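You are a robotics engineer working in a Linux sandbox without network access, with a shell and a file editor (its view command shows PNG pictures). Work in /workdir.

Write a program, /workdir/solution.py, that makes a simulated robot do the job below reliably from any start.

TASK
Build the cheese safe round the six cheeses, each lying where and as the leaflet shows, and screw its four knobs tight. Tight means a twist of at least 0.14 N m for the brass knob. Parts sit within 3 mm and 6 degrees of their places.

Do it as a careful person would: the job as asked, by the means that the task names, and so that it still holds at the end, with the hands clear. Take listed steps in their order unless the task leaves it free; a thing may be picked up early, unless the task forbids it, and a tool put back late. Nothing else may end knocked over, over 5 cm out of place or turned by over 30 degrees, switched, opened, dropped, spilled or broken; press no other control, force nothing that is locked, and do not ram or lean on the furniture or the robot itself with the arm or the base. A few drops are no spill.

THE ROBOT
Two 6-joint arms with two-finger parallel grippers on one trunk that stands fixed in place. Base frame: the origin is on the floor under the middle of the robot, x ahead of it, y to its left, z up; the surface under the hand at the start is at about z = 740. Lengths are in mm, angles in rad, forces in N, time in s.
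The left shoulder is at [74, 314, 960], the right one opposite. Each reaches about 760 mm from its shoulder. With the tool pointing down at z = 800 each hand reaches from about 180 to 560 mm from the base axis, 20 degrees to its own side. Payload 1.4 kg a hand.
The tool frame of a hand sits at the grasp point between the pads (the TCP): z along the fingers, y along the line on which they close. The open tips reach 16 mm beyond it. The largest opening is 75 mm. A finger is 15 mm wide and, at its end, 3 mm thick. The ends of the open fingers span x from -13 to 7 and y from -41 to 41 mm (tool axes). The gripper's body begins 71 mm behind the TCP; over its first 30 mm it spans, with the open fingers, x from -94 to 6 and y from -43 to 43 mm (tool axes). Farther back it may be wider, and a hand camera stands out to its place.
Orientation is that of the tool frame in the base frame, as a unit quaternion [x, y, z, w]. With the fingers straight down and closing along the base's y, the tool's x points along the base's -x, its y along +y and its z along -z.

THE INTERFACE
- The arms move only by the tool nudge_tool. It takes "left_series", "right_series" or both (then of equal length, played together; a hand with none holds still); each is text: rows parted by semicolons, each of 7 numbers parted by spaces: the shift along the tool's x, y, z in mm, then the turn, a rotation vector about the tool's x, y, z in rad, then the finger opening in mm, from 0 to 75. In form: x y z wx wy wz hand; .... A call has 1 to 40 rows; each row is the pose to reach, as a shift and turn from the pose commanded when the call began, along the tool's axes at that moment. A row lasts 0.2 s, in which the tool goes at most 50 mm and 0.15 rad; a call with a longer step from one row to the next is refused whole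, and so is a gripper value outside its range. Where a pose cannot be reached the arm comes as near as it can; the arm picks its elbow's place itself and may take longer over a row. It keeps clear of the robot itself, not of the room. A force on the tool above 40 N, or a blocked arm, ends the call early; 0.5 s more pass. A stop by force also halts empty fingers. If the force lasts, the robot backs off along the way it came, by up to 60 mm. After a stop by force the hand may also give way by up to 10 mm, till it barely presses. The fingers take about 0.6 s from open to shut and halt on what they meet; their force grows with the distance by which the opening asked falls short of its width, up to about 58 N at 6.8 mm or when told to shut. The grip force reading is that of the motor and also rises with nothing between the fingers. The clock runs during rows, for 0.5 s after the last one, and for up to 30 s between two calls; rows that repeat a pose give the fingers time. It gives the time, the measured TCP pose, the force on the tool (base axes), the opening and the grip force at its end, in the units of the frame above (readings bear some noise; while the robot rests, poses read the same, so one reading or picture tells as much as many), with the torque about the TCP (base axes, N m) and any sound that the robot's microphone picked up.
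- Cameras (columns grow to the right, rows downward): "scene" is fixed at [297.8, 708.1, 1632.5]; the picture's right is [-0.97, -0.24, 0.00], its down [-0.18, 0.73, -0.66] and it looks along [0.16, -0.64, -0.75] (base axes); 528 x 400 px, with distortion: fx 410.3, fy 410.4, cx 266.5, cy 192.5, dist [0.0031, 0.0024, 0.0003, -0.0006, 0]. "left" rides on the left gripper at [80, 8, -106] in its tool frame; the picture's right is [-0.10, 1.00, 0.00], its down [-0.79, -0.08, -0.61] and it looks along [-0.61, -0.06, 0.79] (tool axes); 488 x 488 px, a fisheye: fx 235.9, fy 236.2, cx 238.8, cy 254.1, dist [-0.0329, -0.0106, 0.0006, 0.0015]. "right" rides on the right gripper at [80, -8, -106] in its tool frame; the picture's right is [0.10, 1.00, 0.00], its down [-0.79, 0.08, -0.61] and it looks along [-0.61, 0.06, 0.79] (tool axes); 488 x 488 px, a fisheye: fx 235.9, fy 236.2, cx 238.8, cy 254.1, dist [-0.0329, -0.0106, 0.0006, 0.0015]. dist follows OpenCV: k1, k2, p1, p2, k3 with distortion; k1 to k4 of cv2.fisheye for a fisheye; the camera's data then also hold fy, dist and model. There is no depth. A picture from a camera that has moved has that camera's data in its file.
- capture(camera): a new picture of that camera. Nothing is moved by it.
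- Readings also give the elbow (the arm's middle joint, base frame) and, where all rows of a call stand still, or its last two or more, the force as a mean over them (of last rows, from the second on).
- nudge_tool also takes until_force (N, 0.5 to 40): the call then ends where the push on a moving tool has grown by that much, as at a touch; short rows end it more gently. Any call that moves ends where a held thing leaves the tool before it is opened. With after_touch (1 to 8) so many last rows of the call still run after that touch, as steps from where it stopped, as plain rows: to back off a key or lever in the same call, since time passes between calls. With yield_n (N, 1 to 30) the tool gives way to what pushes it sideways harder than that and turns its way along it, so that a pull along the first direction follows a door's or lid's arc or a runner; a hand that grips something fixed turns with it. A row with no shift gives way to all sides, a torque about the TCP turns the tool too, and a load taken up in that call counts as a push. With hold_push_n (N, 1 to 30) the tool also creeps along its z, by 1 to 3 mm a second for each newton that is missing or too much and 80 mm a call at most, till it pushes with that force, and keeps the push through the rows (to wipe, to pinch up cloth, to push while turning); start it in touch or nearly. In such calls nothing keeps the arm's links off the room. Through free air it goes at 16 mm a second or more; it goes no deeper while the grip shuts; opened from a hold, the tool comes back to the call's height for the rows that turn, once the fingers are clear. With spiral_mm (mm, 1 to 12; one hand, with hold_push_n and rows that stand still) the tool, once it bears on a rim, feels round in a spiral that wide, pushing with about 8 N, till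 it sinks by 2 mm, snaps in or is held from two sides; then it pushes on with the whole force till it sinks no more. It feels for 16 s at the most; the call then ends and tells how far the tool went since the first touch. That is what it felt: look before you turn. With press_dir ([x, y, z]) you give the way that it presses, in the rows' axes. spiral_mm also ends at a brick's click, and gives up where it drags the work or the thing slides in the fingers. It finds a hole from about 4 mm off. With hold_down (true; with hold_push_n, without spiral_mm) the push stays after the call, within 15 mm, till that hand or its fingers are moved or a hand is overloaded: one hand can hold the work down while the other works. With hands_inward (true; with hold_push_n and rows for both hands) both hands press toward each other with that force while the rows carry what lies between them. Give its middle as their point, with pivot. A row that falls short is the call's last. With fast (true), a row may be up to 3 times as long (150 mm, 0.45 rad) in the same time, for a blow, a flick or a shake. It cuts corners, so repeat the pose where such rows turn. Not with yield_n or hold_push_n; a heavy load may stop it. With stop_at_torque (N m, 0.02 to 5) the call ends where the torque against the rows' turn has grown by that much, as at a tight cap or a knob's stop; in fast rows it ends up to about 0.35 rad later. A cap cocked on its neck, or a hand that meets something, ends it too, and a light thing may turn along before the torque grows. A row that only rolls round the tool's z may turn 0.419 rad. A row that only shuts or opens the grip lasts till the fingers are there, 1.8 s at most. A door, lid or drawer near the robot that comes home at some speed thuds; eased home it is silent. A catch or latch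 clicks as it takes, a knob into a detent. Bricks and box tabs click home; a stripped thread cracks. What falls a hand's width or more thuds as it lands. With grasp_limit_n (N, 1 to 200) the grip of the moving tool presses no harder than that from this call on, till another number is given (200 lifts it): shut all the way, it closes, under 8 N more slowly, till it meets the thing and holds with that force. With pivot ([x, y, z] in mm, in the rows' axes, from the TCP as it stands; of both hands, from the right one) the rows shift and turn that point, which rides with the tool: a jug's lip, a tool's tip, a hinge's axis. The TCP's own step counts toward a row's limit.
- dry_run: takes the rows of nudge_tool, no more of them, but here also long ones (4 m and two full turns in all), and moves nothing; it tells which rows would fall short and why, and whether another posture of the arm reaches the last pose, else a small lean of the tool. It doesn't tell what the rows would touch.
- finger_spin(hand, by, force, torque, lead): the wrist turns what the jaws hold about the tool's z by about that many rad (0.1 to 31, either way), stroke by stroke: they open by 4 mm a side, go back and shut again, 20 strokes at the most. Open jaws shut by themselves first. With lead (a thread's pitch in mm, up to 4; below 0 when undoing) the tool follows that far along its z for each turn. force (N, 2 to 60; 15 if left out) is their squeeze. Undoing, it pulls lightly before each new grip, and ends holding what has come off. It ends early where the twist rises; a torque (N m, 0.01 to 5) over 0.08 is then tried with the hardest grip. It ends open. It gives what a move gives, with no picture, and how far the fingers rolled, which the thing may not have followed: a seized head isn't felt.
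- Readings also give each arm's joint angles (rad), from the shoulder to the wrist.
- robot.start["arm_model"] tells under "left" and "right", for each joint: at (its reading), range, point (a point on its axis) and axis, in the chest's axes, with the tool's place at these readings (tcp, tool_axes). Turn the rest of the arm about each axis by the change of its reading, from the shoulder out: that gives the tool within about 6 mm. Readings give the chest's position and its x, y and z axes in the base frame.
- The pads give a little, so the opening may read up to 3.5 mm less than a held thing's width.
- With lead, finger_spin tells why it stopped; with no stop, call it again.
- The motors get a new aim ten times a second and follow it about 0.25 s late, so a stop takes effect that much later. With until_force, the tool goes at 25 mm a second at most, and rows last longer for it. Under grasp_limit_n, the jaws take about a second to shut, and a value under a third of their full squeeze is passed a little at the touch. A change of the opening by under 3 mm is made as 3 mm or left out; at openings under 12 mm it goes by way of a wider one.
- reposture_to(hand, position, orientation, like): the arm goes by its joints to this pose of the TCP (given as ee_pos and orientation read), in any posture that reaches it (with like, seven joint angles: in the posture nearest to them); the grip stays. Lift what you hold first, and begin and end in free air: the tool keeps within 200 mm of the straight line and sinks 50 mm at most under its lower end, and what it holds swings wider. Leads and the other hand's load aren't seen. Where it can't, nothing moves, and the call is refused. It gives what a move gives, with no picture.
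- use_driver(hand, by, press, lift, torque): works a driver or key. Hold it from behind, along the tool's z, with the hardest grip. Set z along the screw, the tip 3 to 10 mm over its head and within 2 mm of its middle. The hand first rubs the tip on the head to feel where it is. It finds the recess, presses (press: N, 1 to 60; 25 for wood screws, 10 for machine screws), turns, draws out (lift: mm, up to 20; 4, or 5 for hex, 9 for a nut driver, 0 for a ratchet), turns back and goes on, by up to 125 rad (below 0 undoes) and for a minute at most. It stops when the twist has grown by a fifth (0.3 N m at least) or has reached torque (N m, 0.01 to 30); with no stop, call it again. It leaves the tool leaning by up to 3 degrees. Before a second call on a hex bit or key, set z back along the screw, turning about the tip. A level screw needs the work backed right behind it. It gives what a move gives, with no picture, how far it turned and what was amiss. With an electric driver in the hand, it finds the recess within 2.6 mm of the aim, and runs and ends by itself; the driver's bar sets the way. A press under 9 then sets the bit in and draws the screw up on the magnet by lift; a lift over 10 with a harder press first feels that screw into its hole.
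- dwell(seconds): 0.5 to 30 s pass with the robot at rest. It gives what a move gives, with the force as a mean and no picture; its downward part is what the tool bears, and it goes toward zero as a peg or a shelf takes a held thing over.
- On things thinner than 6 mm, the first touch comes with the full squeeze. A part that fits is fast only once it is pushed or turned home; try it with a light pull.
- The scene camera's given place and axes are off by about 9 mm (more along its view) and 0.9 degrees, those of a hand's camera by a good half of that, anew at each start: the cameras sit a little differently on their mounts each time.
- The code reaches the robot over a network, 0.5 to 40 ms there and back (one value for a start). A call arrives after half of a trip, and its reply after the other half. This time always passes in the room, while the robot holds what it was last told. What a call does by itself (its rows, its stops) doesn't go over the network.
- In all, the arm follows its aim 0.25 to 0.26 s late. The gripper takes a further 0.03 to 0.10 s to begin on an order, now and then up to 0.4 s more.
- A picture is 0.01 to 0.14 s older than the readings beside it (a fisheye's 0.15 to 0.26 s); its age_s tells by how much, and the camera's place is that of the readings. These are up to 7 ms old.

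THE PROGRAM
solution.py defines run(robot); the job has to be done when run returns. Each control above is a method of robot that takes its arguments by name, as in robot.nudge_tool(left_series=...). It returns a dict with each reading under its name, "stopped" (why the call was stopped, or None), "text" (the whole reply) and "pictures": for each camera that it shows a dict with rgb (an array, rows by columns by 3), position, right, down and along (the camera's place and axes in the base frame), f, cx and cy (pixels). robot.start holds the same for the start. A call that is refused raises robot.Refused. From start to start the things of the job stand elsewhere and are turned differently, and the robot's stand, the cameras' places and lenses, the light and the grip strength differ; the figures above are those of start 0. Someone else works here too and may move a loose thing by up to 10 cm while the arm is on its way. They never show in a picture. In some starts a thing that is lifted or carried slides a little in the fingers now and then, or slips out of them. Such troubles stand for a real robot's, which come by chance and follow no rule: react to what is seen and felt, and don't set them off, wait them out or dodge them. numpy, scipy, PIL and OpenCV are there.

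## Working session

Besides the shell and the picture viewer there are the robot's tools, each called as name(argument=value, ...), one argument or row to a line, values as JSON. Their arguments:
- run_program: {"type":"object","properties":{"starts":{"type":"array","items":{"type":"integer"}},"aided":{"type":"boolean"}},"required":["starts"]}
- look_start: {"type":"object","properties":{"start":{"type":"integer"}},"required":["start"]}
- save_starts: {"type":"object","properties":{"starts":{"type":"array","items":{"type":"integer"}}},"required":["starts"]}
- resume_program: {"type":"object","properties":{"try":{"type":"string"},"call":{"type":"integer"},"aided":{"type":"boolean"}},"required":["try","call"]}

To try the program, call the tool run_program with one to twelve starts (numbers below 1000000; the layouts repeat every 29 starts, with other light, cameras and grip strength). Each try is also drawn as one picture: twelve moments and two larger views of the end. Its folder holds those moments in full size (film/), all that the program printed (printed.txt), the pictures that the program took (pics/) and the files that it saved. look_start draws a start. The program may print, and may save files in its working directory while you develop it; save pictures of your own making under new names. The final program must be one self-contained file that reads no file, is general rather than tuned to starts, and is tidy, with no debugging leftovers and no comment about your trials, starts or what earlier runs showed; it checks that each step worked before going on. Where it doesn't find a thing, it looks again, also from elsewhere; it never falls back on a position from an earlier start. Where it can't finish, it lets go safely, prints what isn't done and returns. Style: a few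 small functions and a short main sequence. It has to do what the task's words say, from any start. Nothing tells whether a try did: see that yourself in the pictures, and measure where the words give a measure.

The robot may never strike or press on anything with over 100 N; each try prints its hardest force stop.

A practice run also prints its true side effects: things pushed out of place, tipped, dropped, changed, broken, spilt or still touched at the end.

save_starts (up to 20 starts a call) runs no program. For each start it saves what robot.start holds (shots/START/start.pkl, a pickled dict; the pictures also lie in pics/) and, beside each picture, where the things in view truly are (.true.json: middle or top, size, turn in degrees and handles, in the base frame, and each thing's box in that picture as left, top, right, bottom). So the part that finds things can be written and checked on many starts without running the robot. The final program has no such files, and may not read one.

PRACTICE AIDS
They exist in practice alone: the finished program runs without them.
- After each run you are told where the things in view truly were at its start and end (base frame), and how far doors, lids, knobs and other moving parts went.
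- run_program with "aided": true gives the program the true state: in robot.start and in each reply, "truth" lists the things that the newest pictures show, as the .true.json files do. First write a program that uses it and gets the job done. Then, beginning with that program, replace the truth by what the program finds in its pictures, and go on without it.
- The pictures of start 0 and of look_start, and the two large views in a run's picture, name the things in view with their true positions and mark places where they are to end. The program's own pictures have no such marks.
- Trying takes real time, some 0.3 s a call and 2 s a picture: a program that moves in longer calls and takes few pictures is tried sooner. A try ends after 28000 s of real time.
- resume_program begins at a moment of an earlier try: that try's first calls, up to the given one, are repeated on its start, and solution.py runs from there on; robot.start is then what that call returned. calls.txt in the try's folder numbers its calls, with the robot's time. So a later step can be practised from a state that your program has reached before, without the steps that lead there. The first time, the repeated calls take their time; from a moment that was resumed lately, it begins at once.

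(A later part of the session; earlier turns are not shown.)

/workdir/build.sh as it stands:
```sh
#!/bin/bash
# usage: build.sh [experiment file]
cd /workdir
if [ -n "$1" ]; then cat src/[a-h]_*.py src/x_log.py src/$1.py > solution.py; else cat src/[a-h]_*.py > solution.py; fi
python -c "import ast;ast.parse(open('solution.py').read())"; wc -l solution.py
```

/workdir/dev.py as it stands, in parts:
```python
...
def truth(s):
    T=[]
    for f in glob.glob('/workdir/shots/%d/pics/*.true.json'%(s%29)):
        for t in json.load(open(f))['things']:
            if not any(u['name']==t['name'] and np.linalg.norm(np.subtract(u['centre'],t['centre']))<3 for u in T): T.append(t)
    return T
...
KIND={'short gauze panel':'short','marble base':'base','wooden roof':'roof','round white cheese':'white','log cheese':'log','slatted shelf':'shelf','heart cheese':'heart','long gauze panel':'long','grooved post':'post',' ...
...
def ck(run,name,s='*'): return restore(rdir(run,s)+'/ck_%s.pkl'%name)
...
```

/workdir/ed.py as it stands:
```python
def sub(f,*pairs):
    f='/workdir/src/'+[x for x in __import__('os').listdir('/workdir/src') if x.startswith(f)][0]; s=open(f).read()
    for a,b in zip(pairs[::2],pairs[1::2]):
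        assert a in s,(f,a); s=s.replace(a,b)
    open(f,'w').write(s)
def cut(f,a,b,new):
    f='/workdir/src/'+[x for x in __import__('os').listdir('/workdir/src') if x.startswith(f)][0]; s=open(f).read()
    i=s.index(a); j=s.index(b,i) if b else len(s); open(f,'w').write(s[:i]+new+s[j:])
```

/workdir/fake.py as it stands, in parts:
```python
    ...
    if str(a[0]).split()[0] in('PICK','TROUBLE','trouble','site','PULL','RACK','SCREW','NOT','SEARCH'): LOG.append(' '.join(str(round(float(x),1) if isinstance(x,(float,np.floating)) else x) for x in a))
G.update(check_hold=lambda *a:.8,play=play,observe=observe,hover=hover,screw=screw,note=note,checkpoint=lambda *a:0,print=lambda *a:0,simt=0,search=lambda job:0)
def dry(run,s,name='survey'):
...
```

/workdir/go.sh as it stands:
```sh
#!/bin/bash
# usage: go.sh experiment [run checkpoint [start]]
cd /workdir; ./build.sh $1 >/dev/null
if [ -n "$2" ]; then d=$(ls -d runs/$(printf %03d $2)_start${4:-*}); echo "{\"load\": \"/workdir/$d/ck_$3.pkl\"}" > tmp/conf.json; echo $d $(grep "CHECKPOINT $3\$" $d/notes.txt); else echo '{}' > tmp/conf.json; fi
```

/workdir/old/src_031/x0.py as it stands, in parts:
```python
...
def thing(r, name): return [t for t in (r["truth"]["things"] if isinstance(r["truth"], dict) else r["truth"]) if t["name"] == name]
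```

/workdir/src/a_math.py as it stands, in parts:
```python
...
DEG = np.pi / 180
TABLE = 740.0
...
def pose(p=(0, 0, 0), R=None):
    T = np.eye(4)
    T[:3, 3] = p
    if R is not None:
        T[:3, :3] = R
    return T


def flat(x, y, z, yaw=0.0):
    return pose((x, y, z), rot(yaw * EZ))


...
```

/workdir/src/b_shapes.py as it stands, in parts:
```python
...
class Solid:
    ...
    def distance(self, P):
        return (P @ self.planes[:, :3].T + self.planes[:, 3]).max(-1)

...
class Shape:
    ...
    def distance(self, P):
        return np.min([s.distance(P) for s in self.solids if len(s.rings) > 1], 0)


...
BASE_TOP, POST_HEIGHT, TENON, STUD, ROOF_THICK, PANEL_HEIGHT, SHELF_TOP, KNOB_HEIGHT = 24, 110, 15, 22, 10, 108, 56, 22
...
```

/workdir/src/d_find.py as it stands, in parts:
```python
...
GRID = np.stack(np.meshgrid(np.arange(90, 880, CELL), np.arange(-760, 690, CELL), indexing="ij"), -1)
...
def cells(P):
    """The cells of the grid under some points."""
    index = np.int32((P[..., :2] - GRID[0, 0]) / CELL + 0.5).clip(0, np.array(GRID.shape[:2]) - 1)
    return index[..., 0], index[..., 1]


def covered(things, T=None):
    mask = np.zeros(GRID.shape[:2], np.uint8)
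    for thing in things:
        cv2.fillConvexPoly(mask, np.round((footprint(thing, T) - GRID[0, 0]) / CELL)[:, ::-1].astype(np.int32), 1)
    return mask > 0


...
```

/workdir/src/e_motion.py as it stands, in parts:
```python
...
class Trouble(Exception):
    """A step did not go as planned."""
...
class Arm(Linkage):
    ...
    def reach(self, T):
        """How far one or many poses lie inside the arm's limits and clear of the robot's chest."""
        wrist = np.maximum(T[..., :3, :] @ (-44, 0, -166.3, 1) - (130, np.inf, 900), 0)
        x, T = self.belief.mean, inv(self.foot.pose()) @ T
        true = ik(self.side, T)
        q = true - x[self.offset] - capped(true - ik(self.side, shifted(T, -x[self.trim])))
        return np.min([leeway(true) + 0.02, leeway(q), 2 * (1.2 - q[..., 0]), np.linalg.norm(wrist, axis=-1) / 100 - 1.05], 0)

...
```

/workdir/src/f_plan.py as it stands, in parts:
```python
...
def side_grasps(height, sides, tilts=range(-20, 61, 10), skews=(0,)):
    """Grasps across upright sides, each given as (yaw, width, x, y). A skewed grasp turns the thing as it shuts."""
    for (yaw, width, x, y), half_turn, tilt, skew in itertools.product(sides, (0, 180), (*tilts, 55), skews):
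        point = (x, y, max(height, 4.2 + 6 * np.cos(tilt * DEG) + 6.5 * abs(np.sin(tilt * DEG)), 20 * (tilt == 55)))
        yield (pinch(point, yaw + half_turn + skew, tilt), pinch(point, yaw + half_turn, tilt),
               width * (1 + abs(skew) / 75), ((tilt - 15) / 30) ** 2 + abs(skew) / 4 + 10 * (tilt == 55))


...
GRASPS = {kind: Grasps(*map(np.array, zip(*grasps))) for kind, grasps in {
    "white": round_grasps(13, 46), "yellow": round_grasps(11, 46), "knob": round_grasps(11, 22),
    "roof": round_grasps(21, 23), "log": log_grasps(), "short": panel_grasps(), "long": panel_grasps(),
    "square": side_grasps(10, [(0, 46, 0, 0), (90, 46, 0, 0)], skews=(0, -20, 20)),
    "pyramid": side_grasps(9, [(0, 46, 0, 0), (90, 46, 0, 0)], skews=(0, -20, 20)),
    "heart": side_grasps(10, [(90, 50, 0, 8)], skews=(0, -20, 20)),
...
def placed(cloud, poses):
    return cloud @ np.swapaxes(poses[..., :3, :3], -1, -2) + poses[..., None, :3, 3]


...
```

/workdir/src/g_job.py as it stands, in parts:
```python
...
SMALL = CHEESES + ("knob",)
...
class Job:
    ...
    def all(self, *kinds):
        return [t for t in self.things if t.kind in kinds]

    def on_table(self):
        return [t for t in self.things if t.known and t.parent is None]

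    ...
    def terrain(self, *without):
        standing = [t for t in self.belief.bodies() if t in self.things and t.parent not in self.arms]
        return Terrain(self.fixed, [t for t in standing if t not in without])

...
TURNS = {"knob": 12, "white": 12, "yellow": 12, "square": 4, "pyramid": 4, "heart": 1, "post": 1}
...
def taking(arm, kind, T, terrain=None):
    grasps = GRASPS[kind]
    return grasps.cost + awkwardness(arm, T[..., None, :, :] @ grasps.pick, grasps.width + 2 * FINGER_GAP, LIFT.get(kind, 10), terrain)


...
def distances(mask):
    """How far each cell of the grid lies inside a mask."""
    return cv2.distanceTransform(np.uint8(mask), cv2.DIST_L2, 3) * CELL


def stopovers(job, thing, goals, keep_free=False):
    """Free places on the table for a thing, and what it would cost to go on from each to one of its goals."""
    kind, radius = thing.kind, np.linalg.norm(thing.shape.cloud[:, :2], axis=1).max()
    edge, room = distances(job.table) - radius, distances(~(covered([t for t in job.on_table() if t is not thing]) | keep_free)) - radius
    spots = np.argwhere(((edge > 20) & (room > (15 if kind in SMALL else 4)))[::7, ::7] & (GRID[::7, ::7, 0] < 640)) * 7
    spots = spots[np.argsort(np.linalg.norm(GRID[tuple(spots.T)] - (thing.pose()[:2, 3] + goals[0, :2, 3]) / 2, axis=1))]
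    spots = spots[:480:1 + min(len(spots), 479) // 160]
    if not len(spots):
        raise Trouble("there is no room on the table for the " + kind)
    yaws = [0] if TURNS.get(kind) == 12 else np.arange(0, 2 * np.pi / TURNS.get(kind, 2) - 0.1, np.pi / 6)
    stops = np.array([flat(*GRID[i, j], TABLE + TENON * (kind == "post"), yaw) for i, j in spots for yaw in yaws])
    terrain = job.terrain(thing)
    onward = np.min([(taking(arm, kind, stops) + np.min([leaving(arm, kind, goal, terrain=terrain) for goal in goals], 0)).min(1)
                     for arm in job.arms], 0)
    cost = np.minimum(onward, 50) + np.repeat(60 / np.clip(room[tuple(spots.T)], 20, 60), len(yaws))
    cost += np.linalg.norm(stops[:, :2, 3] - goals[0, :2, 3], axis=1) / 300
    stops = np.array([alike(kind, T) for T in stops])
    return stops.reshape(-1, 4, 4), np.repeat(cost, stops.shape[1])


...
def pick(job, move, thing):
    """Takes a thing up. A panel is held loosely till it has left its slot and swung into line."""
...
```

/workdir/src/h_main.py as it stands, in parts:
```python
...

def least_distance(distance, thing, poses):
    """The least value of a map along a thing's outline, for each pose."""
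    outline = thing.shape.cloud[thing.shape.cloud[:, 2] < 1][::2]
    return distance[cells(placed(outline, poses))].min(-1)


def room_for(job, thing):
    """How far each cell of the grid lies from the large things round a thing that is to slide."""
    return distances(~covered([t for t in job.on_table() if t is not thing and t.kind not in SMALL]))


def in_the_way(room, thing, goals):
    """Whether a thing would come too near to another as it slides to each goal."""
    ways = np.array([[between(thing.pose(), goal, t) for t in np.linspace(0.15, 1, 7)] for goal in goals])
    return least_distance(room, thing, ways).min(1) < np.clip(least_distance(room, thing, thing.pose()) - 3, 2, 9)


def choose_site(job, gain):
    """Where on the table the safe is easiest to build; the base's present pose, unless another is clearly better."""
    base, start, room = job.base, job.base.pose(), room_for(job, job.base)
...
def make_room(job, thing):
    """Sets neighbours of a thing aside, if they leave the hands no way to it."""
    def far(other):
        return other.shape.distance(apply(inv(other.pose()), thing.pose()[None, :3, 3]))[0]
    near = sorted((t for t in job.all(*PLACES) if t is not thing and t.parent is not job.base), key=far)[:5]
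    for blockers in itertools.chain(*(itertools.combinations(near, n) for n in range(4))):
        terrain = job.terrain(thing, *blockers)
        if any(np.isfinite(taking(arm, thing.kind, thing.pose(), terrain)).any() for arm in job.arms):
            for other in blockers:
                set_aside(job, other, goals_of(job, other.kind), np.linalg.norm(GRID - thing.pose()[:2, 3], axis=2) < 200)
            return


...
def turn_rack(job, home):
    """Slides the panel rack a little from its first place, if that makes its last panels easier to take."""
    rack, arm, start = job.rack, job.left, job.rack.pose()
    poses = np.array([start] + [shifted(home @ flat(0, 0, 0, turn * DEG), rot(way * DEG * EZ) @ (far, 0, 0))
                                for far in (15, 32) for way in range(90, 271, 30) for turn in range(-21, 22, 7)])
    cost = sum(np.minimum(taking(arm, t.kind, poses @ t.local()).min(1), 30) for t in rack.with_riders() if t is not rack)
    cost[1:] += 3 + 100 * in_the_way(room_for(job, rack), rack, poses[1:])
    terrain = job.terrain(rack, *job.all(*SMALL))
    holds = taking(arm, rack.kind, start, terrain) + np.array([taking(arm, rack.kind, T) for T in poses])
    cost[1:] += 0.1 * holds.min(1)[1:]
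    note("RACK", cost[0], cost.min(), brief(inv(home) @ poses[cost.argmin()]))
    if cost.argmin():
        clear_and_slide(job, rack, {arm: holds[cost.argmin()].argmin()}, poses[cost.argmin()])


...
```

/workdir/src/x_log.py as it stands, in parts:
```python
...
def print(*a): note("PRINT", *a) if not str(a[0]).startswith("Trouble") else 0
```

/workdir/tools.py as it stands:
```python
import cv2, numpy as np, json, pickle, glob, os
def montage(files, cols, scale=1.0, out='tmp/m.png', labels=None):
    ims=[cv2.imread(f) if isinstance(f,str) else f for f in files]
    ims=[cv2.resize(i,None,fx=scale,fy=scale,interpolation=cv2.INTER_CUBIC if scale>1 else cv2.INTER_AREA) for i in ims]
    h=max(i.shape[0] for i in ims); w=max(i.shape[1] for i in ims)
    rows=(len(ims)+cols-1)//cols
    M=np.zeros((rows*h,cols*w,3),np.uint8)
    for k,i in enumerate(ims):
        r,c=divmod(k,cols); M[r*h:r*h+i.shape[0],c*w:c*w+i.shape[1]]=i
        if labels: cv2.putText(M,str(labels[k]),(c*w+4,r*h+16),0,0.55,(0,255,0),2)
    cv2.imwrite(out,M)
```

View /workdir/tmp/m.png

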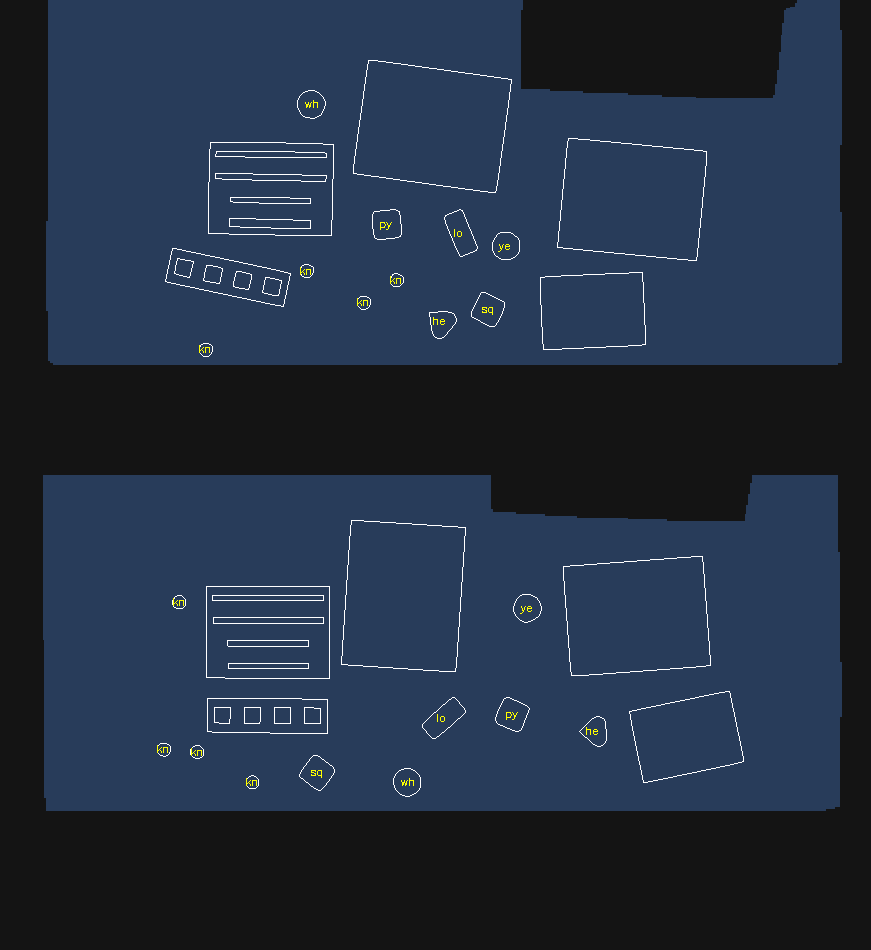

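```bash
cd /workdir && export OMP_NUM_THREADS=1; sed -i 's/G.update(check_hold=/G.update(STIFFNESS=1e9,check_hold=/' fake.py; (python fake.py 35 0 v > tmp/f0.txt 2>&1 ) & (python fake.py 35 10 v > tmp/f10.txt 2>&1); wait; cut -c1-200 tmp/f0.txt | tail -42; cut -c1-200 tmp/f10.txt | tail -20
```

```text
0 ok picks 26 sim 1451 cpu 78 ['site [679.8  19.2 739.8  -0.    0.   -3.8] 521.1 -> [474. -70. 740.   0.   0.  30.] 66.9 566', 'PULL 5 (np.int64(100), np.int64(4)) 1.6', 'site [474. -70. 740.   0.   0
site [679.8  19.2 739.8  -0.    0.   -3.8] 521.1 -> [474. -70. 740.   0.   0.  30.] 66.9 566
PULL 5 (np.int64(100), np.int64(4)) 1.6
PICK white 4.8 right 64 tilt 20.0 w 46.0 [369.4  13.2] -> [ 405. -634.  740.   -0.   -0.  -90.]
PICK log 5.5 left 201 tilt 30.0 w 32 [476.2 -48.2] -> [531. 458. 740.   0.   0. 120.]
PICK pyramid 5.6 right 105 tilt 30.0 w 46.0 [ 482.4 -162. ] -> [ 531. -613.  740.    0.    0.   60.]
site [474. -70. 740.   0.   0.  30.] 58.9 -> [450. -10. 740.   0.   0.  75.] 57.3 620
PULL 5 (np.int64(124), np.int64(4)) 1.4
PICK square 5.1 left 105 tilt 30.0 w 46.0 [385.5 162.8] -> [405. 521. 740.   0.   0.  90.]
site [450. -10. 740.   0.   0.  75.] 46.3 -> [450. -10. 740.   0.   0.  75.] 46.3 588
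PICK pyramid 1.6 right 105 tilt 30.0 w 46.0 [ 531. -613.] -> [450. -10. 764.   0.   0. 165.]
PICK white 1.5 right 84 tilt 20.0 w 46.0 [ 405. -634.] -> [436.5 -60.2 764.    0.    0.   15. ]
PICK yellow 3.7 right 6 tilt 40.0 w 46.0 [ 659.7 -187.2] -> [463.5  40.2 764.    0.    0.   75. ]
PICK shelf 1.4 right 14 tilt 20.0 w 49.0 [ 445.3 -452.7] -> [ 450.  -10.  764.   -0.   -0. -105.]
PICK heart 1.5 right 42 tilt 20.0 w 50.0 [ 454.5 -296.3] -> [436.5 -60.2 820.    0.    0.   75. ]
PICK log 3.5 left 203 tilt 30.0 w 32 [531. 458.] -> [450. -10. 820.   0.   0.  75.]
PICK square 1.8 left 102 tilt 20.0 w 46.0 [405. 521.] -> [463.5  40.2 820.    0.    0.  -15. ]
PICK post 3.0 left 37 tilt 50.0 w 26.0 [480.  170.8] -> [ 496.6 -126.   764.     0.     0.    75. ]
PICK post 2.3 left 15 tilt 30.0 w 26.0 [480.7 271.2] -> [548.3  67.2 764.    0.    0.  165. ]
PICK post 1.5 left 35 tilt 30.0 w 26.0 [480.4 221.2] -> [351.7 -87.2 764.    0.    0.  -15. ]
PICK post 1.7 left 4 tilt 20.0 w 26.0 [481.4 321.3] -> [ 403.4  106.   764.    -0.    -0.  -105. ]
PICK short 3.8 left 55 tilt 40.3 w 9.6 [563.1 244.5] -> [ 424.1 -106.6  764.     0.     0.   -15. ]
PICK short 3.3 left 48 tilt 33.2 w 13.1 [600.4 244.6] -> [475.9  86.6 764.    0.    0.  -15. ]
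RACK 33.2 9.0 [-15.9 -27.7   0.1   0.    0.    0. ]
PICK long 4.5 left 48 tilt 33.2 w 13.1 [610.6 260.2] -> [ 377.6    9.4  764.    -0.    -0.  -105. ]
PICK long 59.7 left 43 tilt 31.6 w 17.2 [648.8 260.8] -> [531. 479. 740.   0.   0.  30.]
PICK long 10.6 left 63 tilt 50.0 w 8.0 [531. 479.] -> [ 447. -235.  740.    0.    0.  -30.]
PICK long 2.9 right 54 tilt 40.0 w 8.0 [ 447. -235.] -> [522.4 -29.4 764.    0.    0.   75. ]
PICK roof 2.0 right 156 tilt 40.0 w 23.0 [ 646.2 -369.8] -> [450. -10. 874.   0.   0.  75.]
PICK knob 4.3 left 237 tilt 50.0 w 22.0 [669.7 392.9] -> [ 496.6 -126.   884.     0.     0.   -15. ]
PICK knob 2.5 left 195 tilt 30.0 w 22.0 [419.8 362.9] -> [548.3  67.2 884.    0.    0.   15. ]
PICK knob 2.2 left 234 tilt 20.0 w 22.0 [423.9 418.7] -> [351.7 -87.2 884.    0.    0.  -45. ]
PICK knob 2.0 left 154 tilt 20.0 w 22.0 [369.  270.9] -> [403.4 106.  884.    0.    0.   45. ]
SCREW left 110 40.0
SCREW left 220 0.0
SCREW right 230 0.0
SCREW right 140 30.0
10 FAILED a step failed time and again picks 8 sim 273 cpu 59 ['site [671.  -28.7 740.1  -0.   -0.   82.1] 428.3 -> [378. -10. 740.   0.   0.  90.] 31.2 398', 'PULL 4 (np.int64(92), np.int64(124)) 4.9
site [671.  -28.7 740.1  -0.   -0.   82.1] 428.3 -> [378. -10. 740.   0.   0.  90.] 31.2 398
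PULL 4 (np.int64(92), np.int64(124)) 4.9
PICK heart 4.6 right 42 tilt 20.0 w 50.0 [346.  -41.1] -> [ 342. -487.  740.    0.    0.    0.]
PICK square 4.6 left 102 tilt 20.0 w 46.0 [ 365.9 -121.8] -> [342. 458. 740.   0.   0. 180.]
PICK knob 4.4 right 84 tilt 20.0 w 22.0 [377.1  85.3] -> [ 426. -550.  740.   -0.   -0.  -90.]
PICK knob 4.6 right 64 tilt 20.0 w 22.0 [414.3  30.3] -> [ 321. -592.  740.   -0.   -0. -150.]
PICK yellow 5.2 right 85 tilt 30.0 w 46.0 [ 471.5 -151.7] -> [321. 206. 740.   0.   0.  30.]
PICK log 5.5 right 201 tilt 30.0 w 32 [493.3 -76.3] -> [ 531. -592.  740.    0.    0.   60.]
PICK pyramid 4.7 left 12 tilt 20.0 w 46.0 [507.3  46.8] -> [468. 500. 740.   0.   0.  30.]
site [436.6 -13.7 740.    0.    0.   88.4] 32.3 -> [436.6 -13.7 740.    0.    0.   88.4] 32.3 438
PICK pyramid 1.2 left 12 tilt 20.0 w 46.0 [468. 500.] -> [436.6 -13.7 764.    0.    0.   -1.6]
TROUBLE the white is out of reach
TROUBLE the white is out of reach
TROUBLE the white is out of reach
TROUBLE the white is out of reach
TROUBLE the white is out of reach
TROUBLE the white is out of reach
```

```bash
cd /workdir && export OMP_NUM_THREADS=1; cat > z.py <<'E'
from dev import *
job=ck(35,'survey',10); t=job.all('white')[0]; a=job.left; G=GRASPS['white']
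P=job.all('long')[::-1]+job.all('short')[::-1]
c=taking(a,'white',t.pose()); ok=np.flatnonzero(np.isfinite(c))
res=[taking(a,'white',t.pose(),job.terrain(t,job.base,*P[:n])) for n in range(5)]+[taking(a,'white',t.pose(),job.terrain(t,job.base,job.rack,*P))]
for g in ok:
    T=t.pose()@G.pick[g]; print(g,'yaw %.0f tilt %.0f'%(np.arctan2(-T[1,0],-T[0,0])/DEG,np.arccos(-T[2,2])/DEG),a.reach(T).round(2),np.array([r[g] for r in res]))
for s in range(29):
    T=truth(s); L=[t['centre'] for t in T if 'panel' in t['name']]
    if not L: continue
    c=np.mean(L,0); print(s,'rack',c[:2].round(),len(L),[(KIND.get(t['name'],t['name']),np.round(t['centre'][:2])) for t in T if ('cheese' in t['name'] or 'knob' in t['name']) and t['centre'][0]>600])
E
python z.py 2>&1 | tail -60
```

```text
7 yaw 4 tilt 50 0.36 [ inf  inf  inf  inf  inf 2.18]
8 yaw 4 tilt 60 0.65 [inf inf inf inf inf inf]
9 yaw 4 tilt 55 0.52 [  inf   inf   inf   inf   inf 12.47]
27 yaw 19 tilt 50 0.2 [ inf  inf  inf  inf  inf 2.51]
28 yaw 19 tilt 60 0.46 [inf inf inf inf inf inf]
29 yaw 19 tilt 55 0.34 [  inf   inf   inf   inf   inf 12.62]
48 yaw 34 tilt 60 0.16 [inf inf inf inf inf inf]
178 yaw -56 tilt 60 0.14 [inf inf inf inf inf inf]
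197 yaw -41 tilt 50 0.19 [ inf  inf  inf  inf  inf 2.55]
198 yaw -41 tilt 60 0.45 [inf inf inf inf inf inf]
199 yaw -41 tilt 55 0.33 [  inf   inf   inf   inf   inf 12.63]
217 yaw -26 tilt 50 0.36 [ inf  inf  inf  inf  inf 2.18]
218 yaw -26 tilt 60 0.64 [inf inf inf inf inf inf]
219 yaw -26 tilt 55 0.51 [  inf   inf   inf   inf   inf 12.47]
237 yaw -11 tilt 50 0.41 [ inf  inf  inf  inf  inf 2.12]
238 yaw -11 tilt 60 0.71 [inf inf inf inf inf inf]
239 yaw -11 tilt 55 0.57 [  inf   inf   inf   inf   inf 12.44]
0 rack [630. 240.] 4 [('yellow', array([ 667., -190.]))]
1 rack [648. 196.] 4 []
2 rack [510. 142.] 4 []
3 rack [659. 153.] 4 []
4 rack [484. 210.] 4 []
5 rack [607. 310.] 4 []
6 rack [643. 193.] 4 []
7 rack [702. 176.] 4 []
8 rack [504. 188.] 4 []
9 rack [655. 102.] 4 [('white', array([731., -90.]))]
10 rack [573. 240.] 4 [('white', array([721., 181.]))]
11 rack [517. 314.] 4 [('white', array([688., 140.]))]
12 rack [592. 203.] 4 []
13 rack [618. 182.] 4 []
14 rack [466. 242.] 4 []
15 rack [597. 136.] 4 []
16 rack [562. 282.] 4 []
17 rack [540. 260.] 4 [('log', array([701.,  96.]))]
18 rack [678. 231.] 4 []
19 rack [518. 168.] 4 []
20 rack [679. 163.] 4 [('yellow', array([ 747., -212.]))]
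21 rack [665. 108.] 4 []
22 rack [579. 228.] 4 []
23 rack [655. 174.] 4 []
24 rack [622. 301.] 4 []
25 rack [572. 258.] 4 []
26 rack [550. 255.] 4 []
27 rack [578.  72.] 4 []
28 rack [678. 258.] 4 []
```

```bash
cd /workdir && export OMP_NUM_THREADS=1; python - <<'E' 2>&1 | tail
from ed import *
sub('f_','(*tilts, 55)','(*tilts, 45, 55)')
sub('h_','for n in range(4))):','for n in range(5))):','for other in blockers:','for other in sorted(blockers, key=lambda t: t.pose()[0, 3]):','for far in (15, 32)','for far in (15, 28, 38)')
E
(python fake.py 35 10 v > tmp/f10.txt 2>&1); cut -c1-200 tmp/f10.txt | tail -38
```

```text
10 FAILED a step failed time and again picks 9 sim 298 cpu 42 ['site [671.  -28.7 740.1  -0.   -0.   82.1] 428.3 -> [378. -10. 740.   0.   0.  90.] 31.2 398', 'PULL 4 (np.int64(92), np.int64(124)) 4.9
site [671.  -28.7 740.1  -0.   -0.   82.1] 428.3 -> [378. -10. 740.   0.   0.  90.] 31.2 398
PULL 4 (np.int64(92), np.int64(124)) 4.9
PICK heart 4.6 right 45 tilt 20.0 w 50.0 [346.  -41.1] -> [ 342. -487.  740.    0.    0.    0.]
PICK square 4.6 left 111 tilt 20.0 w 46.0 [ 365.9 -121.8] -> [342. 458. 740.   0.   0. 180.]
PICK knob 4.4 right 92 tilt 20.0 w 22.0 [377.1  85.3] -> [ 426. -550.  740.   -0.   -0.  -90.]
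PICK knob 4.6 right 70 tilt 20.0 w 22.0 [414.3  30.3] -> [ 321. -592.  740.   -0.   -0. -150.]
PICK yellow 5.2 right 93 tilt 30.0 w 46.0 [ 471.5 -151.7] -> [321. 206. 740.   0.   0.  30.]
PICK log 5.5 right 201 tilt 30.0 w 32 [493.3 -76.3] -> [ 531. -592.  740.    0.    0.   60.]
PICK pyramid 4.7 left 12 tilt 20.0 w 46.0 [507.3  46.8] -> [468. 500. 740.   0.   0.  30.]
site [436.6 -13.7 740.    0.    0.   88.4] 32.3 -> [436.6 -13.7 740.    0.    0.   88.4] 32.3 438
PICK pyramid 1.2 left 12 tilt 20.0 w 46.0 [468. 500.] -> [436.6 -13.7 764.    0.    0.   -1.6]
PICK short 6.1 left 37 tilt 20.6 w 9.6 [547.7 240.7] -> [510. 521. 740.   0.   0.   0.]
TROUBLE the long is out of reach
TROUBLE the long is out of reach
TROUBLE the long is out of reach
TROUBLE the long is out of reach
TROUBLE the long is out of reach
TROUBLE the long is out of reach
```

```bash
cd /workdir && export OMP_NUM_THREADS=1; python - <<'E' 2>&1 | tail
from ed import *
cut('h_','def least_distance','def room_for','')
cut('g_','def stopovers','    terrain = job.terrain(thing)\n    onward','''def least_distance(distance, thing, poses):
    """The least value of a map under a thing, for each pose."""
    cloud = np.vstack([thing.shape.cloud * (k, k, 0) for k in (1, 0.5)])
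    return distance[cells(placed(cloud[np.unique(cloud // 12, axis=0, return_index=True)[1]], poses))].min(-1)


def stopovers(job, thing, goals, keep_free=False):
    """Free places on the table for a thing, and what it would cost to go on from each to one of its goals."""
    kind, spots = thing.kind, GRID[::7, ::7]
    room = np.minimum(distances(job.table) - 5, distances(~(covered([t for t in job.on_table() if t is not thing]) | keep_free)))
    yaws = [0] if TURNS.get(kind) == 12 else np.arange(0, 2 * np.pi / TURNS.get(kind, 2) - 0.1, np.pi / 6)
    stops = np.array([flat(x, y, TABLE + TENON * (kind == "post"), yaw)
                      for x, y in spots[(room[cells(spots)] > 25) & (spots[..., 0] < 640)] for yaw in yaws])
    stops = stops[least_distance(room, thing, stops) > (15 if kind in SMALL else 25)]
    stops = stops[np.argsort(np.linalg.norm((2 * stops - thing.pose() - goals[0])[:, :2, 3], axis=1))[:480 * len(yaws)]]
    stops = np.random.default_rng(0).permutation(stops)[:160 * len(yaws)]
    if not len(stops):
        raise Trouble("there is no room on the table for the " + kind)
''')
sub('g_','np.repeat(60 / np.clip(room[tuple(spots.T)], 20, 60), len(yaws))','60 / np.clip(least_distance(room, thing, stops), 20, 60)')
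E
(python fake.py 35 10 v > tmp/f10.txt 2>&1); cut -c1-200 tmp/f10.txt | tail -48
```

```text
10 ok picks 30 sim 1523 cpu 61 ['site [671.  -28.7 740.1  -0.   -0.   82.1] 428.2 -> [378. -10. 740.   0.   0.  90.] 31.3 405', 'PULL 4 (np.int64(92), np.int64(124)) 4.9', 'site [436.6 -13.7 740.    0
site [671.  -28.7 740.1  -0.   -0.   82.1] 428.2 -> [378. -10. 740.   0.   0.  90.] 31.3 405
PULL 4 (np.int64(92), np.int64(124)) 4.9
PICK heart 4.6 right 45 tilt 20.0 w 50.0 [346.  -41.1] -> [ 363. -487.  740.    0.    0.    0.]
PICK square 4.6 left 111 tilt 20.0 w 46.0 [ 365.9 -121.8] -> [447. 500. 740.   0.   0.  90.]
PICK knob 4.4 right 92 tilt 20.0 w 22.0 [377.1  85.3] -> [ 447. -550.  740.   -0.   -0.  -90.]
PICK knob 4.5 right 70 tilt 20.0 w 22.0 [414.3  30.3] -> [ 363. -592.  740.   -0.   -0.  -90.]
PICK yellow 5.2 left 171 tilt 40.0 w 46.0 [ 471.5 -151.7] -> [552. 437. 740.   0.   0.  60.]
PICK log 5.7 right 201 tilt 30.0 w 32 [493.3 -76.3] -> [ 552. -550.  740.    0.    0.   90.]
PICK pyramid 4.9 left 12 tilt 20.0 w 46.0 [507.3  46.8] -> [342. 437. 740.   0.   0. -30.]
site [436.6 -13.7 740.    0.    0.   88.4] 32.3 -> [436.6 -13.7 740.    0.    0.   88.4] 32.3 424
PICK pyramid 1.2 left 12 tilt 20.0 w 46.0 [342. 437.] -> [436.6 -13.7 764.    0.    0.   -1.6]
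PICK short 5.5 left 37 tilt 20.6 w 9.6 [547.7 240.7] -> [321. 227. 740.  -0.  -0. -90.]
PICK long 7.2 left 39 tilt 24.8 w 13.1 [585.8 240.3] -> [363. 458. 740.   0.   0.  90.]
PICK long 8.0 left 39 tilt 24.8 w 13.1 [624.  239.7] -> [321. 479. 740.   0.   0.  90.]
PICK white 4.4 left 240 tilt 45.0 w 46.0 [707.6 173. ] -> [435.2 -65.7 764.    0.    0.  -61.6]
PICK yellow 1.5 left 191 tilt 20.0 w 46.0 [552. 437.] -> [438.   38.2 764.    0.    0.  -31.6]
PICK shelf 1.5 right 15 tilt 20.0 w 49.0 [ 363.1 -296.3] -> [436.6 -13.7 764.   -0.   -0.  -91.6]
PICK heart 1.2 right 45 tilt 20.0 w 50.0 [ 363. -487.] -> [435.2 -65.7 820.    0.    0.   88.4]
PICK log 3.6 right 203 tilt 30.0 w 32 [ 552. -550.] -> [436.6 -13.7 820.    0.    0.   88.4]
PICK square 3.6 left 105 tilt 0.0 w 46.0 [447. 500.] -> [438.   38.2 820.    0.    0.   -1.6]
PICK post 2.9 right 7 tilt 50.0 w 26.0 [403.9 238.2] -> [ 508.8 -115.8  764.     0.     0.    88.4]
PICK post 1.6 left 4 tilt 20.0 w 26.0 [435.  385.2] -> [ 358.9 -111.6  764.     0.     0.    -1.6]
PICK post 2.0 left 15 tilt 20.0 w 26.0 [414.2 287.2] -> [514.3  84.2 764.    0.    0.  178.4]
PICK post 1.3 left 4 tilt 20.0 w 26.0 [424.5 336.3] -> [364.4  88.3 764.   -0.   -0.  -91.6]
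PICK short 2.4 right 126 tilt 40.0 w 8.0 [321. 227.] -> [ 433.8 -113.7  764.     0.     0.   178.4]
PICK short 1.6 left 36 tilt 20.0 w 8.0 [511.3 241.9] -> [439.3  86.2 764.    0.    0.   -1.6]
PICK long 4.2 left 63 tilt 50.0 w 8.0 [321. 479.] -> [511.6 -15.8 764.   -0.   -0.  -91.6]
PICK long 1.5 left 45 tilt 30.0 w 8.0 [363. 458.] -> [361.6 -11.7 764.   -0.   -0.  -91.6]
PICK roof 1.4 right 192 tilt 30.0 w 23.0 [ 549.3 -362.3] -> [436.6 -13.7 874.    0.    0.   88.4]
PICK knob 2.1 right 49 tilt 30.0 w 22.0 [ 447. -550.] -> [ 508.8 -115.8  884.     0.     0.    -1.6]
PICK knob 1.9 right 92 tilt 20.0 w 22.0 [ 363. -592.] -> [ 358.9 -111.6  884.     0.     0.   -31.6]
PICK knob 2.4 left 170 tilt 30.0 w 22.0 [429.9 180.2] -> [514.3  84.2 884.    0.    0.   58.4]
PICK knob 2.1 left 136 tilt 20.0 w 22.0 [298.6 348.5] -> [ 364.4   88.3  884.    -0.    -0.  -121.6]
SCREW left 150 40.0
SCREW left 230 0.0
SCREW right 140 30.0
SCREW right 220 0.0
```

```bash
cd /workdir && cp -r src old/src_036 && ./go.sh x2
```

```text
(no output)
```

run_program(
  starts=[0,5,10,13,20,23],
  aided=true,
)

```text
start 0: the program ran to its end; ended at 1434 s after 883 calls; force stops 0; side effects: none; picture: runs/036_start0/film.png
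truly, at the start (base frame, mm): marble base middle [688.0, 15.0, 752.0], turned 176.0 degrees; grooved post middle [494.0, 318.0, 820.0], turned 89.0 degrees; grooved post middle [493.0, 268.0, 820.0], turned 89.0 degrees; grooved post middle [492.0, 218.0, 820.0], turned 89.0 degrees; grooved post middle [492.0, 168.0, 820.0], turned 89.0 degrees; short gauze panel middle [573.0, 240.0, 800.0], turned -90.0 degrees; short gauze panel middle [611.0, 240.0, 800.0], turned -90.0 degrees; long gauze panel middle [649.0, 240.0, 800.0], turned -90.0 degrees; long gauze panel middle [687.0, 240.0, 800.0], turned -90.0 degrees; slatted shelf middle [450.0, -453.0, 768.0], turned -79.0 degrees; wooden roof middle [652.0, -372.0, 758.0], turned -86.0 degrees; round white cheese middle [382.0, 12.0, 757.0], turned 42.0 degrees; pyramid cheese middle [488.0, -164.0, 759.0], turned -23.0 degrees; round yellow cheese middle [667.0, -190.0, 753.0], turned 17.0 degrees; heart cheese middle [461.0, -298.0, 752.0], turned -179.0 degrees; log cheese middle [486.0, -50.0, 754.0], turned 41.0 degrees
truly, at the end (base frame, mm): marble base middle [475.0, -17.0, 752.0], turned -166.0 degrees; grooved post middle [359.0, 33.0, 822.0], turned -77.0 degrees; grooved post middle [554.0, 79.0, 822.0], turned -166.0 degrees; grooved post middle [589.0, -66.0, 822.0], turned 104.0 degrees; grooved post middle [395.0, -113.0, 822.0], turned 12.0 degrees; short gauze panel middle [377.0, -40.0, 818.0], turned -76.0 degrees; short gauze panel middle [519.0, 461.0, 794.0], turned -30.0 degrees; long gauze panel middle [653.0, 240.0, 800.0], turned -90.0 degrees; long gauze panel middle [691.0, 240.0, 800.0], turned -90.0 degrees; slatted shelf middle [475.0, -17.0, 792.0], turned 14.0 degrees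; wooden roof middle [652.0, -372.0, 758.0], turned -86.0 degrees; round white cheese middle [425.0, -28.0, 781.0], turned -94.0 degrees; pyramid cheese middle [474.0, -17.0, 783.0], turned 13.0 degrees; round yellow cheese middle [525.0, -4.0, 777.0], turned 32.0 degrees; heart cheese middle [424.0, -28.0, 832.0], turned 13.0 degrees; log cheese middle [474.0, -18.0, 834.0], turned 14.0 degrees

start 5: the program ran to its end; ended at 2033 s after 1037 calls; force stops 0; side effects: none; picture: runs/036_start5/film.png
truly, at the start (base frame, mm): marble base middle [611.0, 11.0, 752.0], turned -173.0 degrees; grooved post middle [327.0, 410.0, 820.0], turned 92.0 degrees; grooved post middle [329.0, 360.0, 820.0], turned 92.0 degrees; grooved post middle [331.0, 310.0, 820.0], turned 92.0 degrees; grooved post middle [333.0, 260.0, 820.0], turned 92.0 degrees; short gauze panel middle [550.0, 313.0, 800.0], turned -94.0 degrees; short gauze panel middle [588.0, 311.0, 800.0], turned -94.0 degrees; long gauze panel middle [626.0, 309.0, 800.0], turned -94.0 degrees; long gauze panel middle [664.0, 306.0, 800.0], turned -94.0 degrees; slatted shelf middle [328.0, -374.0, 768.0], turned -92.0 degrees; wooden roof middle [522.0, -396.0, 758.0], turned -98.0 degrees; round white cheese middle [293.0, 51.0, 757.0], turned -46.0 degrees; pyramid cheese middle [362.0, -236.0, 759.0], turned -39.0 degrees; round yellow cheese middle [552.0, -198.0, 753.0], turned -53.0 degrees; heart cheese middle [442.0, -185.0, 752.0], turned 78.0 degrees; log cheese middle [313.0, -53.0, 754.0], turned 52.0 degrees
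truly, at the end (base frame, mm): marble base middle [371.0, 92.0, 752.0], turned 177.0 degrees; grooved post middle [268.0, 21.0, 822.0], turned -6.0 degrees; grooved post middle [274.0, 171.0, 822.0], turned -96.0 degrees; grooved post middle [467.0, 12.0, 822.0], turned 84.0 degrees; short gauze panel middle [271.0, 96.0, 818.0], turned 88.0 degrees; long gauze panel middle [367.0, 17.0, 818.0], turned 178.0 degrees; slatted shelf middle [371.0, 92.0, 792.0], turned -2.0 degrees; wooden roof middle [370.0, 92.0, 892.0], turned -3.0 degrees; round white cheese middle [319.0, 93.0, 781.0], turned 72.0 degrees; pyramid cheese middle [371.0, 91.0, 783.0], turned 88.0 degrees; round yellow cheese middle [423.0, 89.0, 777.0], turned -58.0 degrees; brass knob middle [274.0, 171.0, 895.0], turned -39.0 degrees; brass knob middle [268.0, 21.0, 895.0], turned -70.0 degrees; brass knob middle [474.0, 162.0, 895.0], turned 27.0 degrees; brass knob middle [467.0, 12.0, 895.0], turned -108.0 degrees; post holder middle [330.0, 335.0, 751.0], turned -88.0 degrees

start 10: the program ran to its end; ended at 1695 s after 670 calls; force stops 0; side effects: post holder tipped; safe post on the floor; safe panel on the floor; picture: runs/036_start10/film.png
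truly, at the start (base frame, mm): marble base middle [678.0, -27.0, 752.0], turned 82.0 degrees; grooved post middle [441.0, 386.0, 820.0], turned 78.0 degrees; grooved post middle [430.0, 337.0, 820.0], turned 78.0 degrees; grooved post middle [420.0, 288.0, 820.0], turned 78.0 degrees; grooved post middle [410.0, 239.0, 820.0], turned 78.0 degrees; short gauze panel middle [516.0, 241.0, 800.0], turned -91.0 degrees; short gauze panel middle [554.0, 241.0, 800.0], turned -91.0 degrees; long gauze panel middle [592.0, 240.0, 800.0], turned -91.0 degrees; long gauze panel middle [630.0, 240.0, 800.0], turned -91.0 degrees; slatted shelf middle [370.0, -295.0, 768.0], turned -88.0 degrees; wooden roof middle [555.0, -361.0, 758.0], turned -96.0 degrees; round white cheese middle [721.0, 181.0, 757.0], turned -145.0 degrees; pyramid cheese middle [512.0, 48.0, 759.0], turned -173.0 degrees; round yellow cheese middle [479.0, -149.0, 753.0], turned -31.0 degrees; heart cheese middle [354.0, -39.0, 752.0], turned 140.0 degrees; log cheese middle [501.0, -74.0, 754.0], turned -68.0 degrees
truly, at the end (base frame, mm): marble base middle [393.0, -9.0, 752.0], turned 90.0 degrees; grooved post middle [324.0, 377.0, 759.0], turned 107.0 degrees; grooved post middle [312.0, 339.0, 758.0], turned 97.0 degrees; grooved post middle [298.0, 290.0, 756.0], turned 97.0 degrees; grooved post middle [310.0, 247.0, 13.0], turned 81.0 degrees; short gauze panel middle [499.0, 244.0, 830.0], turned -46.0 degrees; long gauze panel middle [389.0, 477.0, 794.0], turned 59.0 degrees; long gauze panel middle [561.0, 342.0, 820.0], turned -46.0 degrees; slatted shelf middle [428.0, -591.0, 768.0], turned 0.0 degrees; wooden roof middle [555.0, -361.0, 758.0], turned -96.0 degrees; round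 white cheese middle [721.0, 181.0, 757.0], turned -145.0 degrees; round yellow cheese middle [496.0, 480.0, 753.0], turned 28.0 degrees; heart cheese middle [388.0, -255.0, 752.0], turned 150.0 degrees; log cheese middle [322.0, -440.0, 754.0], turned 180.0 degrees; square cheese middle [365.0, -359.0, 752.0], turned 61.0 degrees; brass knob middle [428.0, -215.0, 751.0], turned -102.0 degrees

start 13: the program ran to its end; ended at 1476 s after 960 calls; force stops 0; side effects: none; picture: runs/036_start13/film.png
truly, at the start (base frame, mm): marble base middle [646.0, -74.0, 752.0], turned 178.0 degrees; grooved post middle [433.0, 309.0, 820.0], turned 90.0 degrees; grooved post middle [433.0, 259.0, 820.0], turned 90.0 degrees; grooved post middle [433.0, 209.0, 820.0], turned 90.0 degrees; grooved post middle [433.0, 159.0, 820.0], turned 90.0 degrees; short gauze panel middle [565.0, 160.0, 800.0], turned -67.0 degrees; short gauze panel middle [600.0, 175.0, 800.0], turned -67.0 degrees; long gauze panel middle [635.0, 190.0, 800.0], turned -67.0 degrees; long gauze panel middle [670.0, 204.0, 800.0], turned -67.0 degrees; slatted shelf middle [416.0, -578.0, 768.0], turned 89.0 degrees; wooden roof middle [558.0, -376.0, 758.0], turned 2.0 degrees; round white cheese middle [364.0, 208.0, 757.0], turned 96.0 degrees; pyramid cheese middle [341.0, 116.0, 759.0], turned 112.0 degrees; round yellow cheese middle [317.0, -258.0, 753.0], turned 4.0 degrees; heart cheese middle [386.0, -240.0, 752.0], turned 94.0 degrees; log cheese middle [426.0, -11.0, 754.0], turned -28.0 degrees
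truly, at the end (base frame, mm): marble base middle [412.0, -28.0, 752.0], turned -179.0 degrees; grooved post middle [313.0, -105.0, 822.0], turned 1.0 degrees; grooved post middle [311.0, 46.0, 822.0], turned -88.0 degrees; grooved post middle [511.0, 48.0, 822.0], turned -178.0 degrees; grooved post middle [512.0, -101.0, 822.0], turned 90.0 degrees; short gauze panel middle [566.0, 161.0, 800.0], turned -67.0 degrees; short gauze panel middle [601.0, 176.0, 800.0], turned -67.0 degrees; long gauze panel middle [322.0, 160.0, 794.0], turned -90.0 degrees; long gauze panel middle [671.0, 205.0, 800.0], turned -67.0 degrees; slatted shelf middle [411.0, -27.0, 792.0], turned -179.0 degrees; wooden roof middle [532.0, -359.0, 758.0], turned 3.0 degrees; round white cheese middle [360.0, -29.0, 781.0], turned 64.0 degrees; pyramid cheese middle [410.0, -28.0, 783.0], turned 1.0 degrees; round yellow cheese middle [463.0, -27.0, 777.0], turned 8.0 degrees; heart cheese middle [360.0, -30.0, 832.0], turned 1.0 degrees; log cheese middle [411.0, -27.0, 834.0], turned 1.0 degrees

start 20: the program ran to its end; ended at 2457 s after 1398 calls; force stops 0; side effects: none; picture: runs/036_start20/film.png
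truly, at the start (base frame, mm): marble base middle [604.0, -155.0, 752.0], turned -90.0 degrees; grooved post middle [496.0, 273.0, 820.0], turned 75.0 degrees; grooved post middle [483.0, 224.0, 820.0], turned 75.0 degrees; grooved post middle [470.0, 176.0, 820.0], turned 75.0 degrees; grooved post middle [457.0, 128.0, 820.0], turned 75.0 degrees; short gauze panel middle [627.0, 139.0, 800.0], turned -65.0 degrees; short gauze panel middle [662.0, 155.0, 800.0], turned -65.0 degrees; long gauze panel middle [696.0, 171.0, 800.0], turned -65.0 degrees; long gauze panel middle [730.0, 187.0, 800.0], turned -65.0 degrees; slatted shelf middle [413.0, -534.0, 768.0], turned -88.0 degrees; wooden roof middle [616.0, -439.0, 758.0], turned 87.0 degrees; round white cheese middle [381.0, 16.0, 757.0], turned 102.0 degrees; pyramid cheese middle [466.0, -396.0, 759.0], turned 26.0 degrees; round yellow cheese middle [747.0, -212.0, 753.0], turned 28.0 degrees; heart cheese middle [335.0, -300.0, 752.0], turned -51.0 degrees; log cheese middle [483.0, 26.0, 754.0], turned -82.0 degrees
truly, at the end (base frame, mm): marble base middle [438.0, -47.0, 752.0], turned -91.0 degrees; grooved post middle [365.0, 55.0, 822.0], turned -94.0 degrees; grooved post middle [361.0, -145.0, 822.0], turned -5.0 degrees; grooved post middle [511.0, -148.0, 822.0], turned 85.0 degrees; short gauze panel middle [436.0, -147.0, 818.0], turned -1.0 degrees; long gauze panel middle [363.0, -45.0, 818.0], turned -91.0 degrees; long gauze panel middle [513.0, -48.0, 818.0], turned -90.0 degrees; slatted shelf middle [438.0, -46.0, 792.0], turned 89.0 degrees; wooden roof middle [438.0, -45.0, 892.0], turned 89.0 degrees; round white cheese middle [436.0, -99.0, 781.0], turned 101.0 degrees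; heart cheese middle [437.0, -97.0, 832.0], turned 89.0 degrees; brass knob middle [515.0, 52.0, 895.0], turned -100.0 degrees; brass knob middle [365.0, 55.0, 895.0], turned -154.0 degrees; brass knob middle [511.0, -148.0, 895.0], turned -108.0 degrees; brass knob middle [361.0, -145.0, 895.0], turned 107.0 degrees; post holder middle [476.0, 200.0, 751.0], turned -105.0 degrees

start 23: the program ran to its end; ended at 736 s after 434 calls; force stops 0; side effects: none; picture: runs/036_start23/film.png
truly, at the start (base frame, mm): marble base middle [664.0, -109.0, 752.0], turned -97.0 degrees; grooved post middle [473.0, 201.0, 820.0], turned 92.0 degrees; grooved post middle [475.0, 151.0, 820.0], turned 92.0 degrees; grooved post middle [477.0, 101.0, 820.0], turned 92.0 degrees; grooved post middle [479.0, 51.0, 820.0], turned 92.0 degrees; short gauze panel middle [598.0, 170.0, 800.0], turned -86.0 degrees; short gauze panel middle [636.0, 173.0, 800.0], turned -86.0 degrees; long gauze panel middle [674.0, 175.0, 800.0], turned -86.0 degrees; long gauze panel middle [712.0, 178.0, 800.0], turned -86.0 degrees; slatted shelf middle [411.0, -531.0, 768.0], turned -93.0 degrees; wooden roof middle [627.0, -532.0, 758.0], turned -107.0 degrees; round white cheese middle [458.0, -209.0, 757.0], turned -129.0 degrees; pyramid cheese middle [518.0, -312.0, 759.0], turned 131.0 degrees; round yellow cheese middle [380.0, -32.0, 753.0], turned 33.0 degrees; heart cheese middle [374.0, -354.0, 752.0], turned 115.0 degrees; log cheese middle [482.0, -32.0, 754.0], turned -63.0 degrees
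truly, at the end (base frame, mm): marble base middle [441.0, -142.0, 752.0], turned -90.0 degrees; grooved post middle [473.0, 201.0, 820.0], turned 92.0 degrees; grooved post middle [475.0, 151.0, 820.0], turned 92.0 degrees; grooved post middle [477.0, 101.0, 820.0], turned 92.0 degrees; grooved post middle [479.0, 51.0, 820.0], turned 92.0 degrees; short gauze panel middle [598.0, 170.0, 800.0], turned -86.0 degrees; short gauze panel middle [636.0, 173.0, 800.0], turned -86.0 degrees; long gauze panel middle [674.0, 175.0, 800.0], turned -86.0 degrees; long gauze panel middle [712.0, 178.0, 800.0], turned -86.0 degrees; slatted shelf middle [411.0, -531.0, 768.0], turned -93.0 degrees; wooden roof middle [627.0, -532.0, 758.0], turned -107.0 degrees; round white cheese middle [442.0, -193.0, 781.0], turned -21.0 degrees; pyramid cheese middle [441.0, -143.0, 783.0], turned 91.0 degrees; round yellow cheese middle [441.0, -91.0, 777.0], turned 64.0 degrees; heart cheese middle [374.0, -354.0, 752.0], turned 115.0 degrees; log cheese middle [405.0, -697.0, 754.0], turned -90.0 degrees
```

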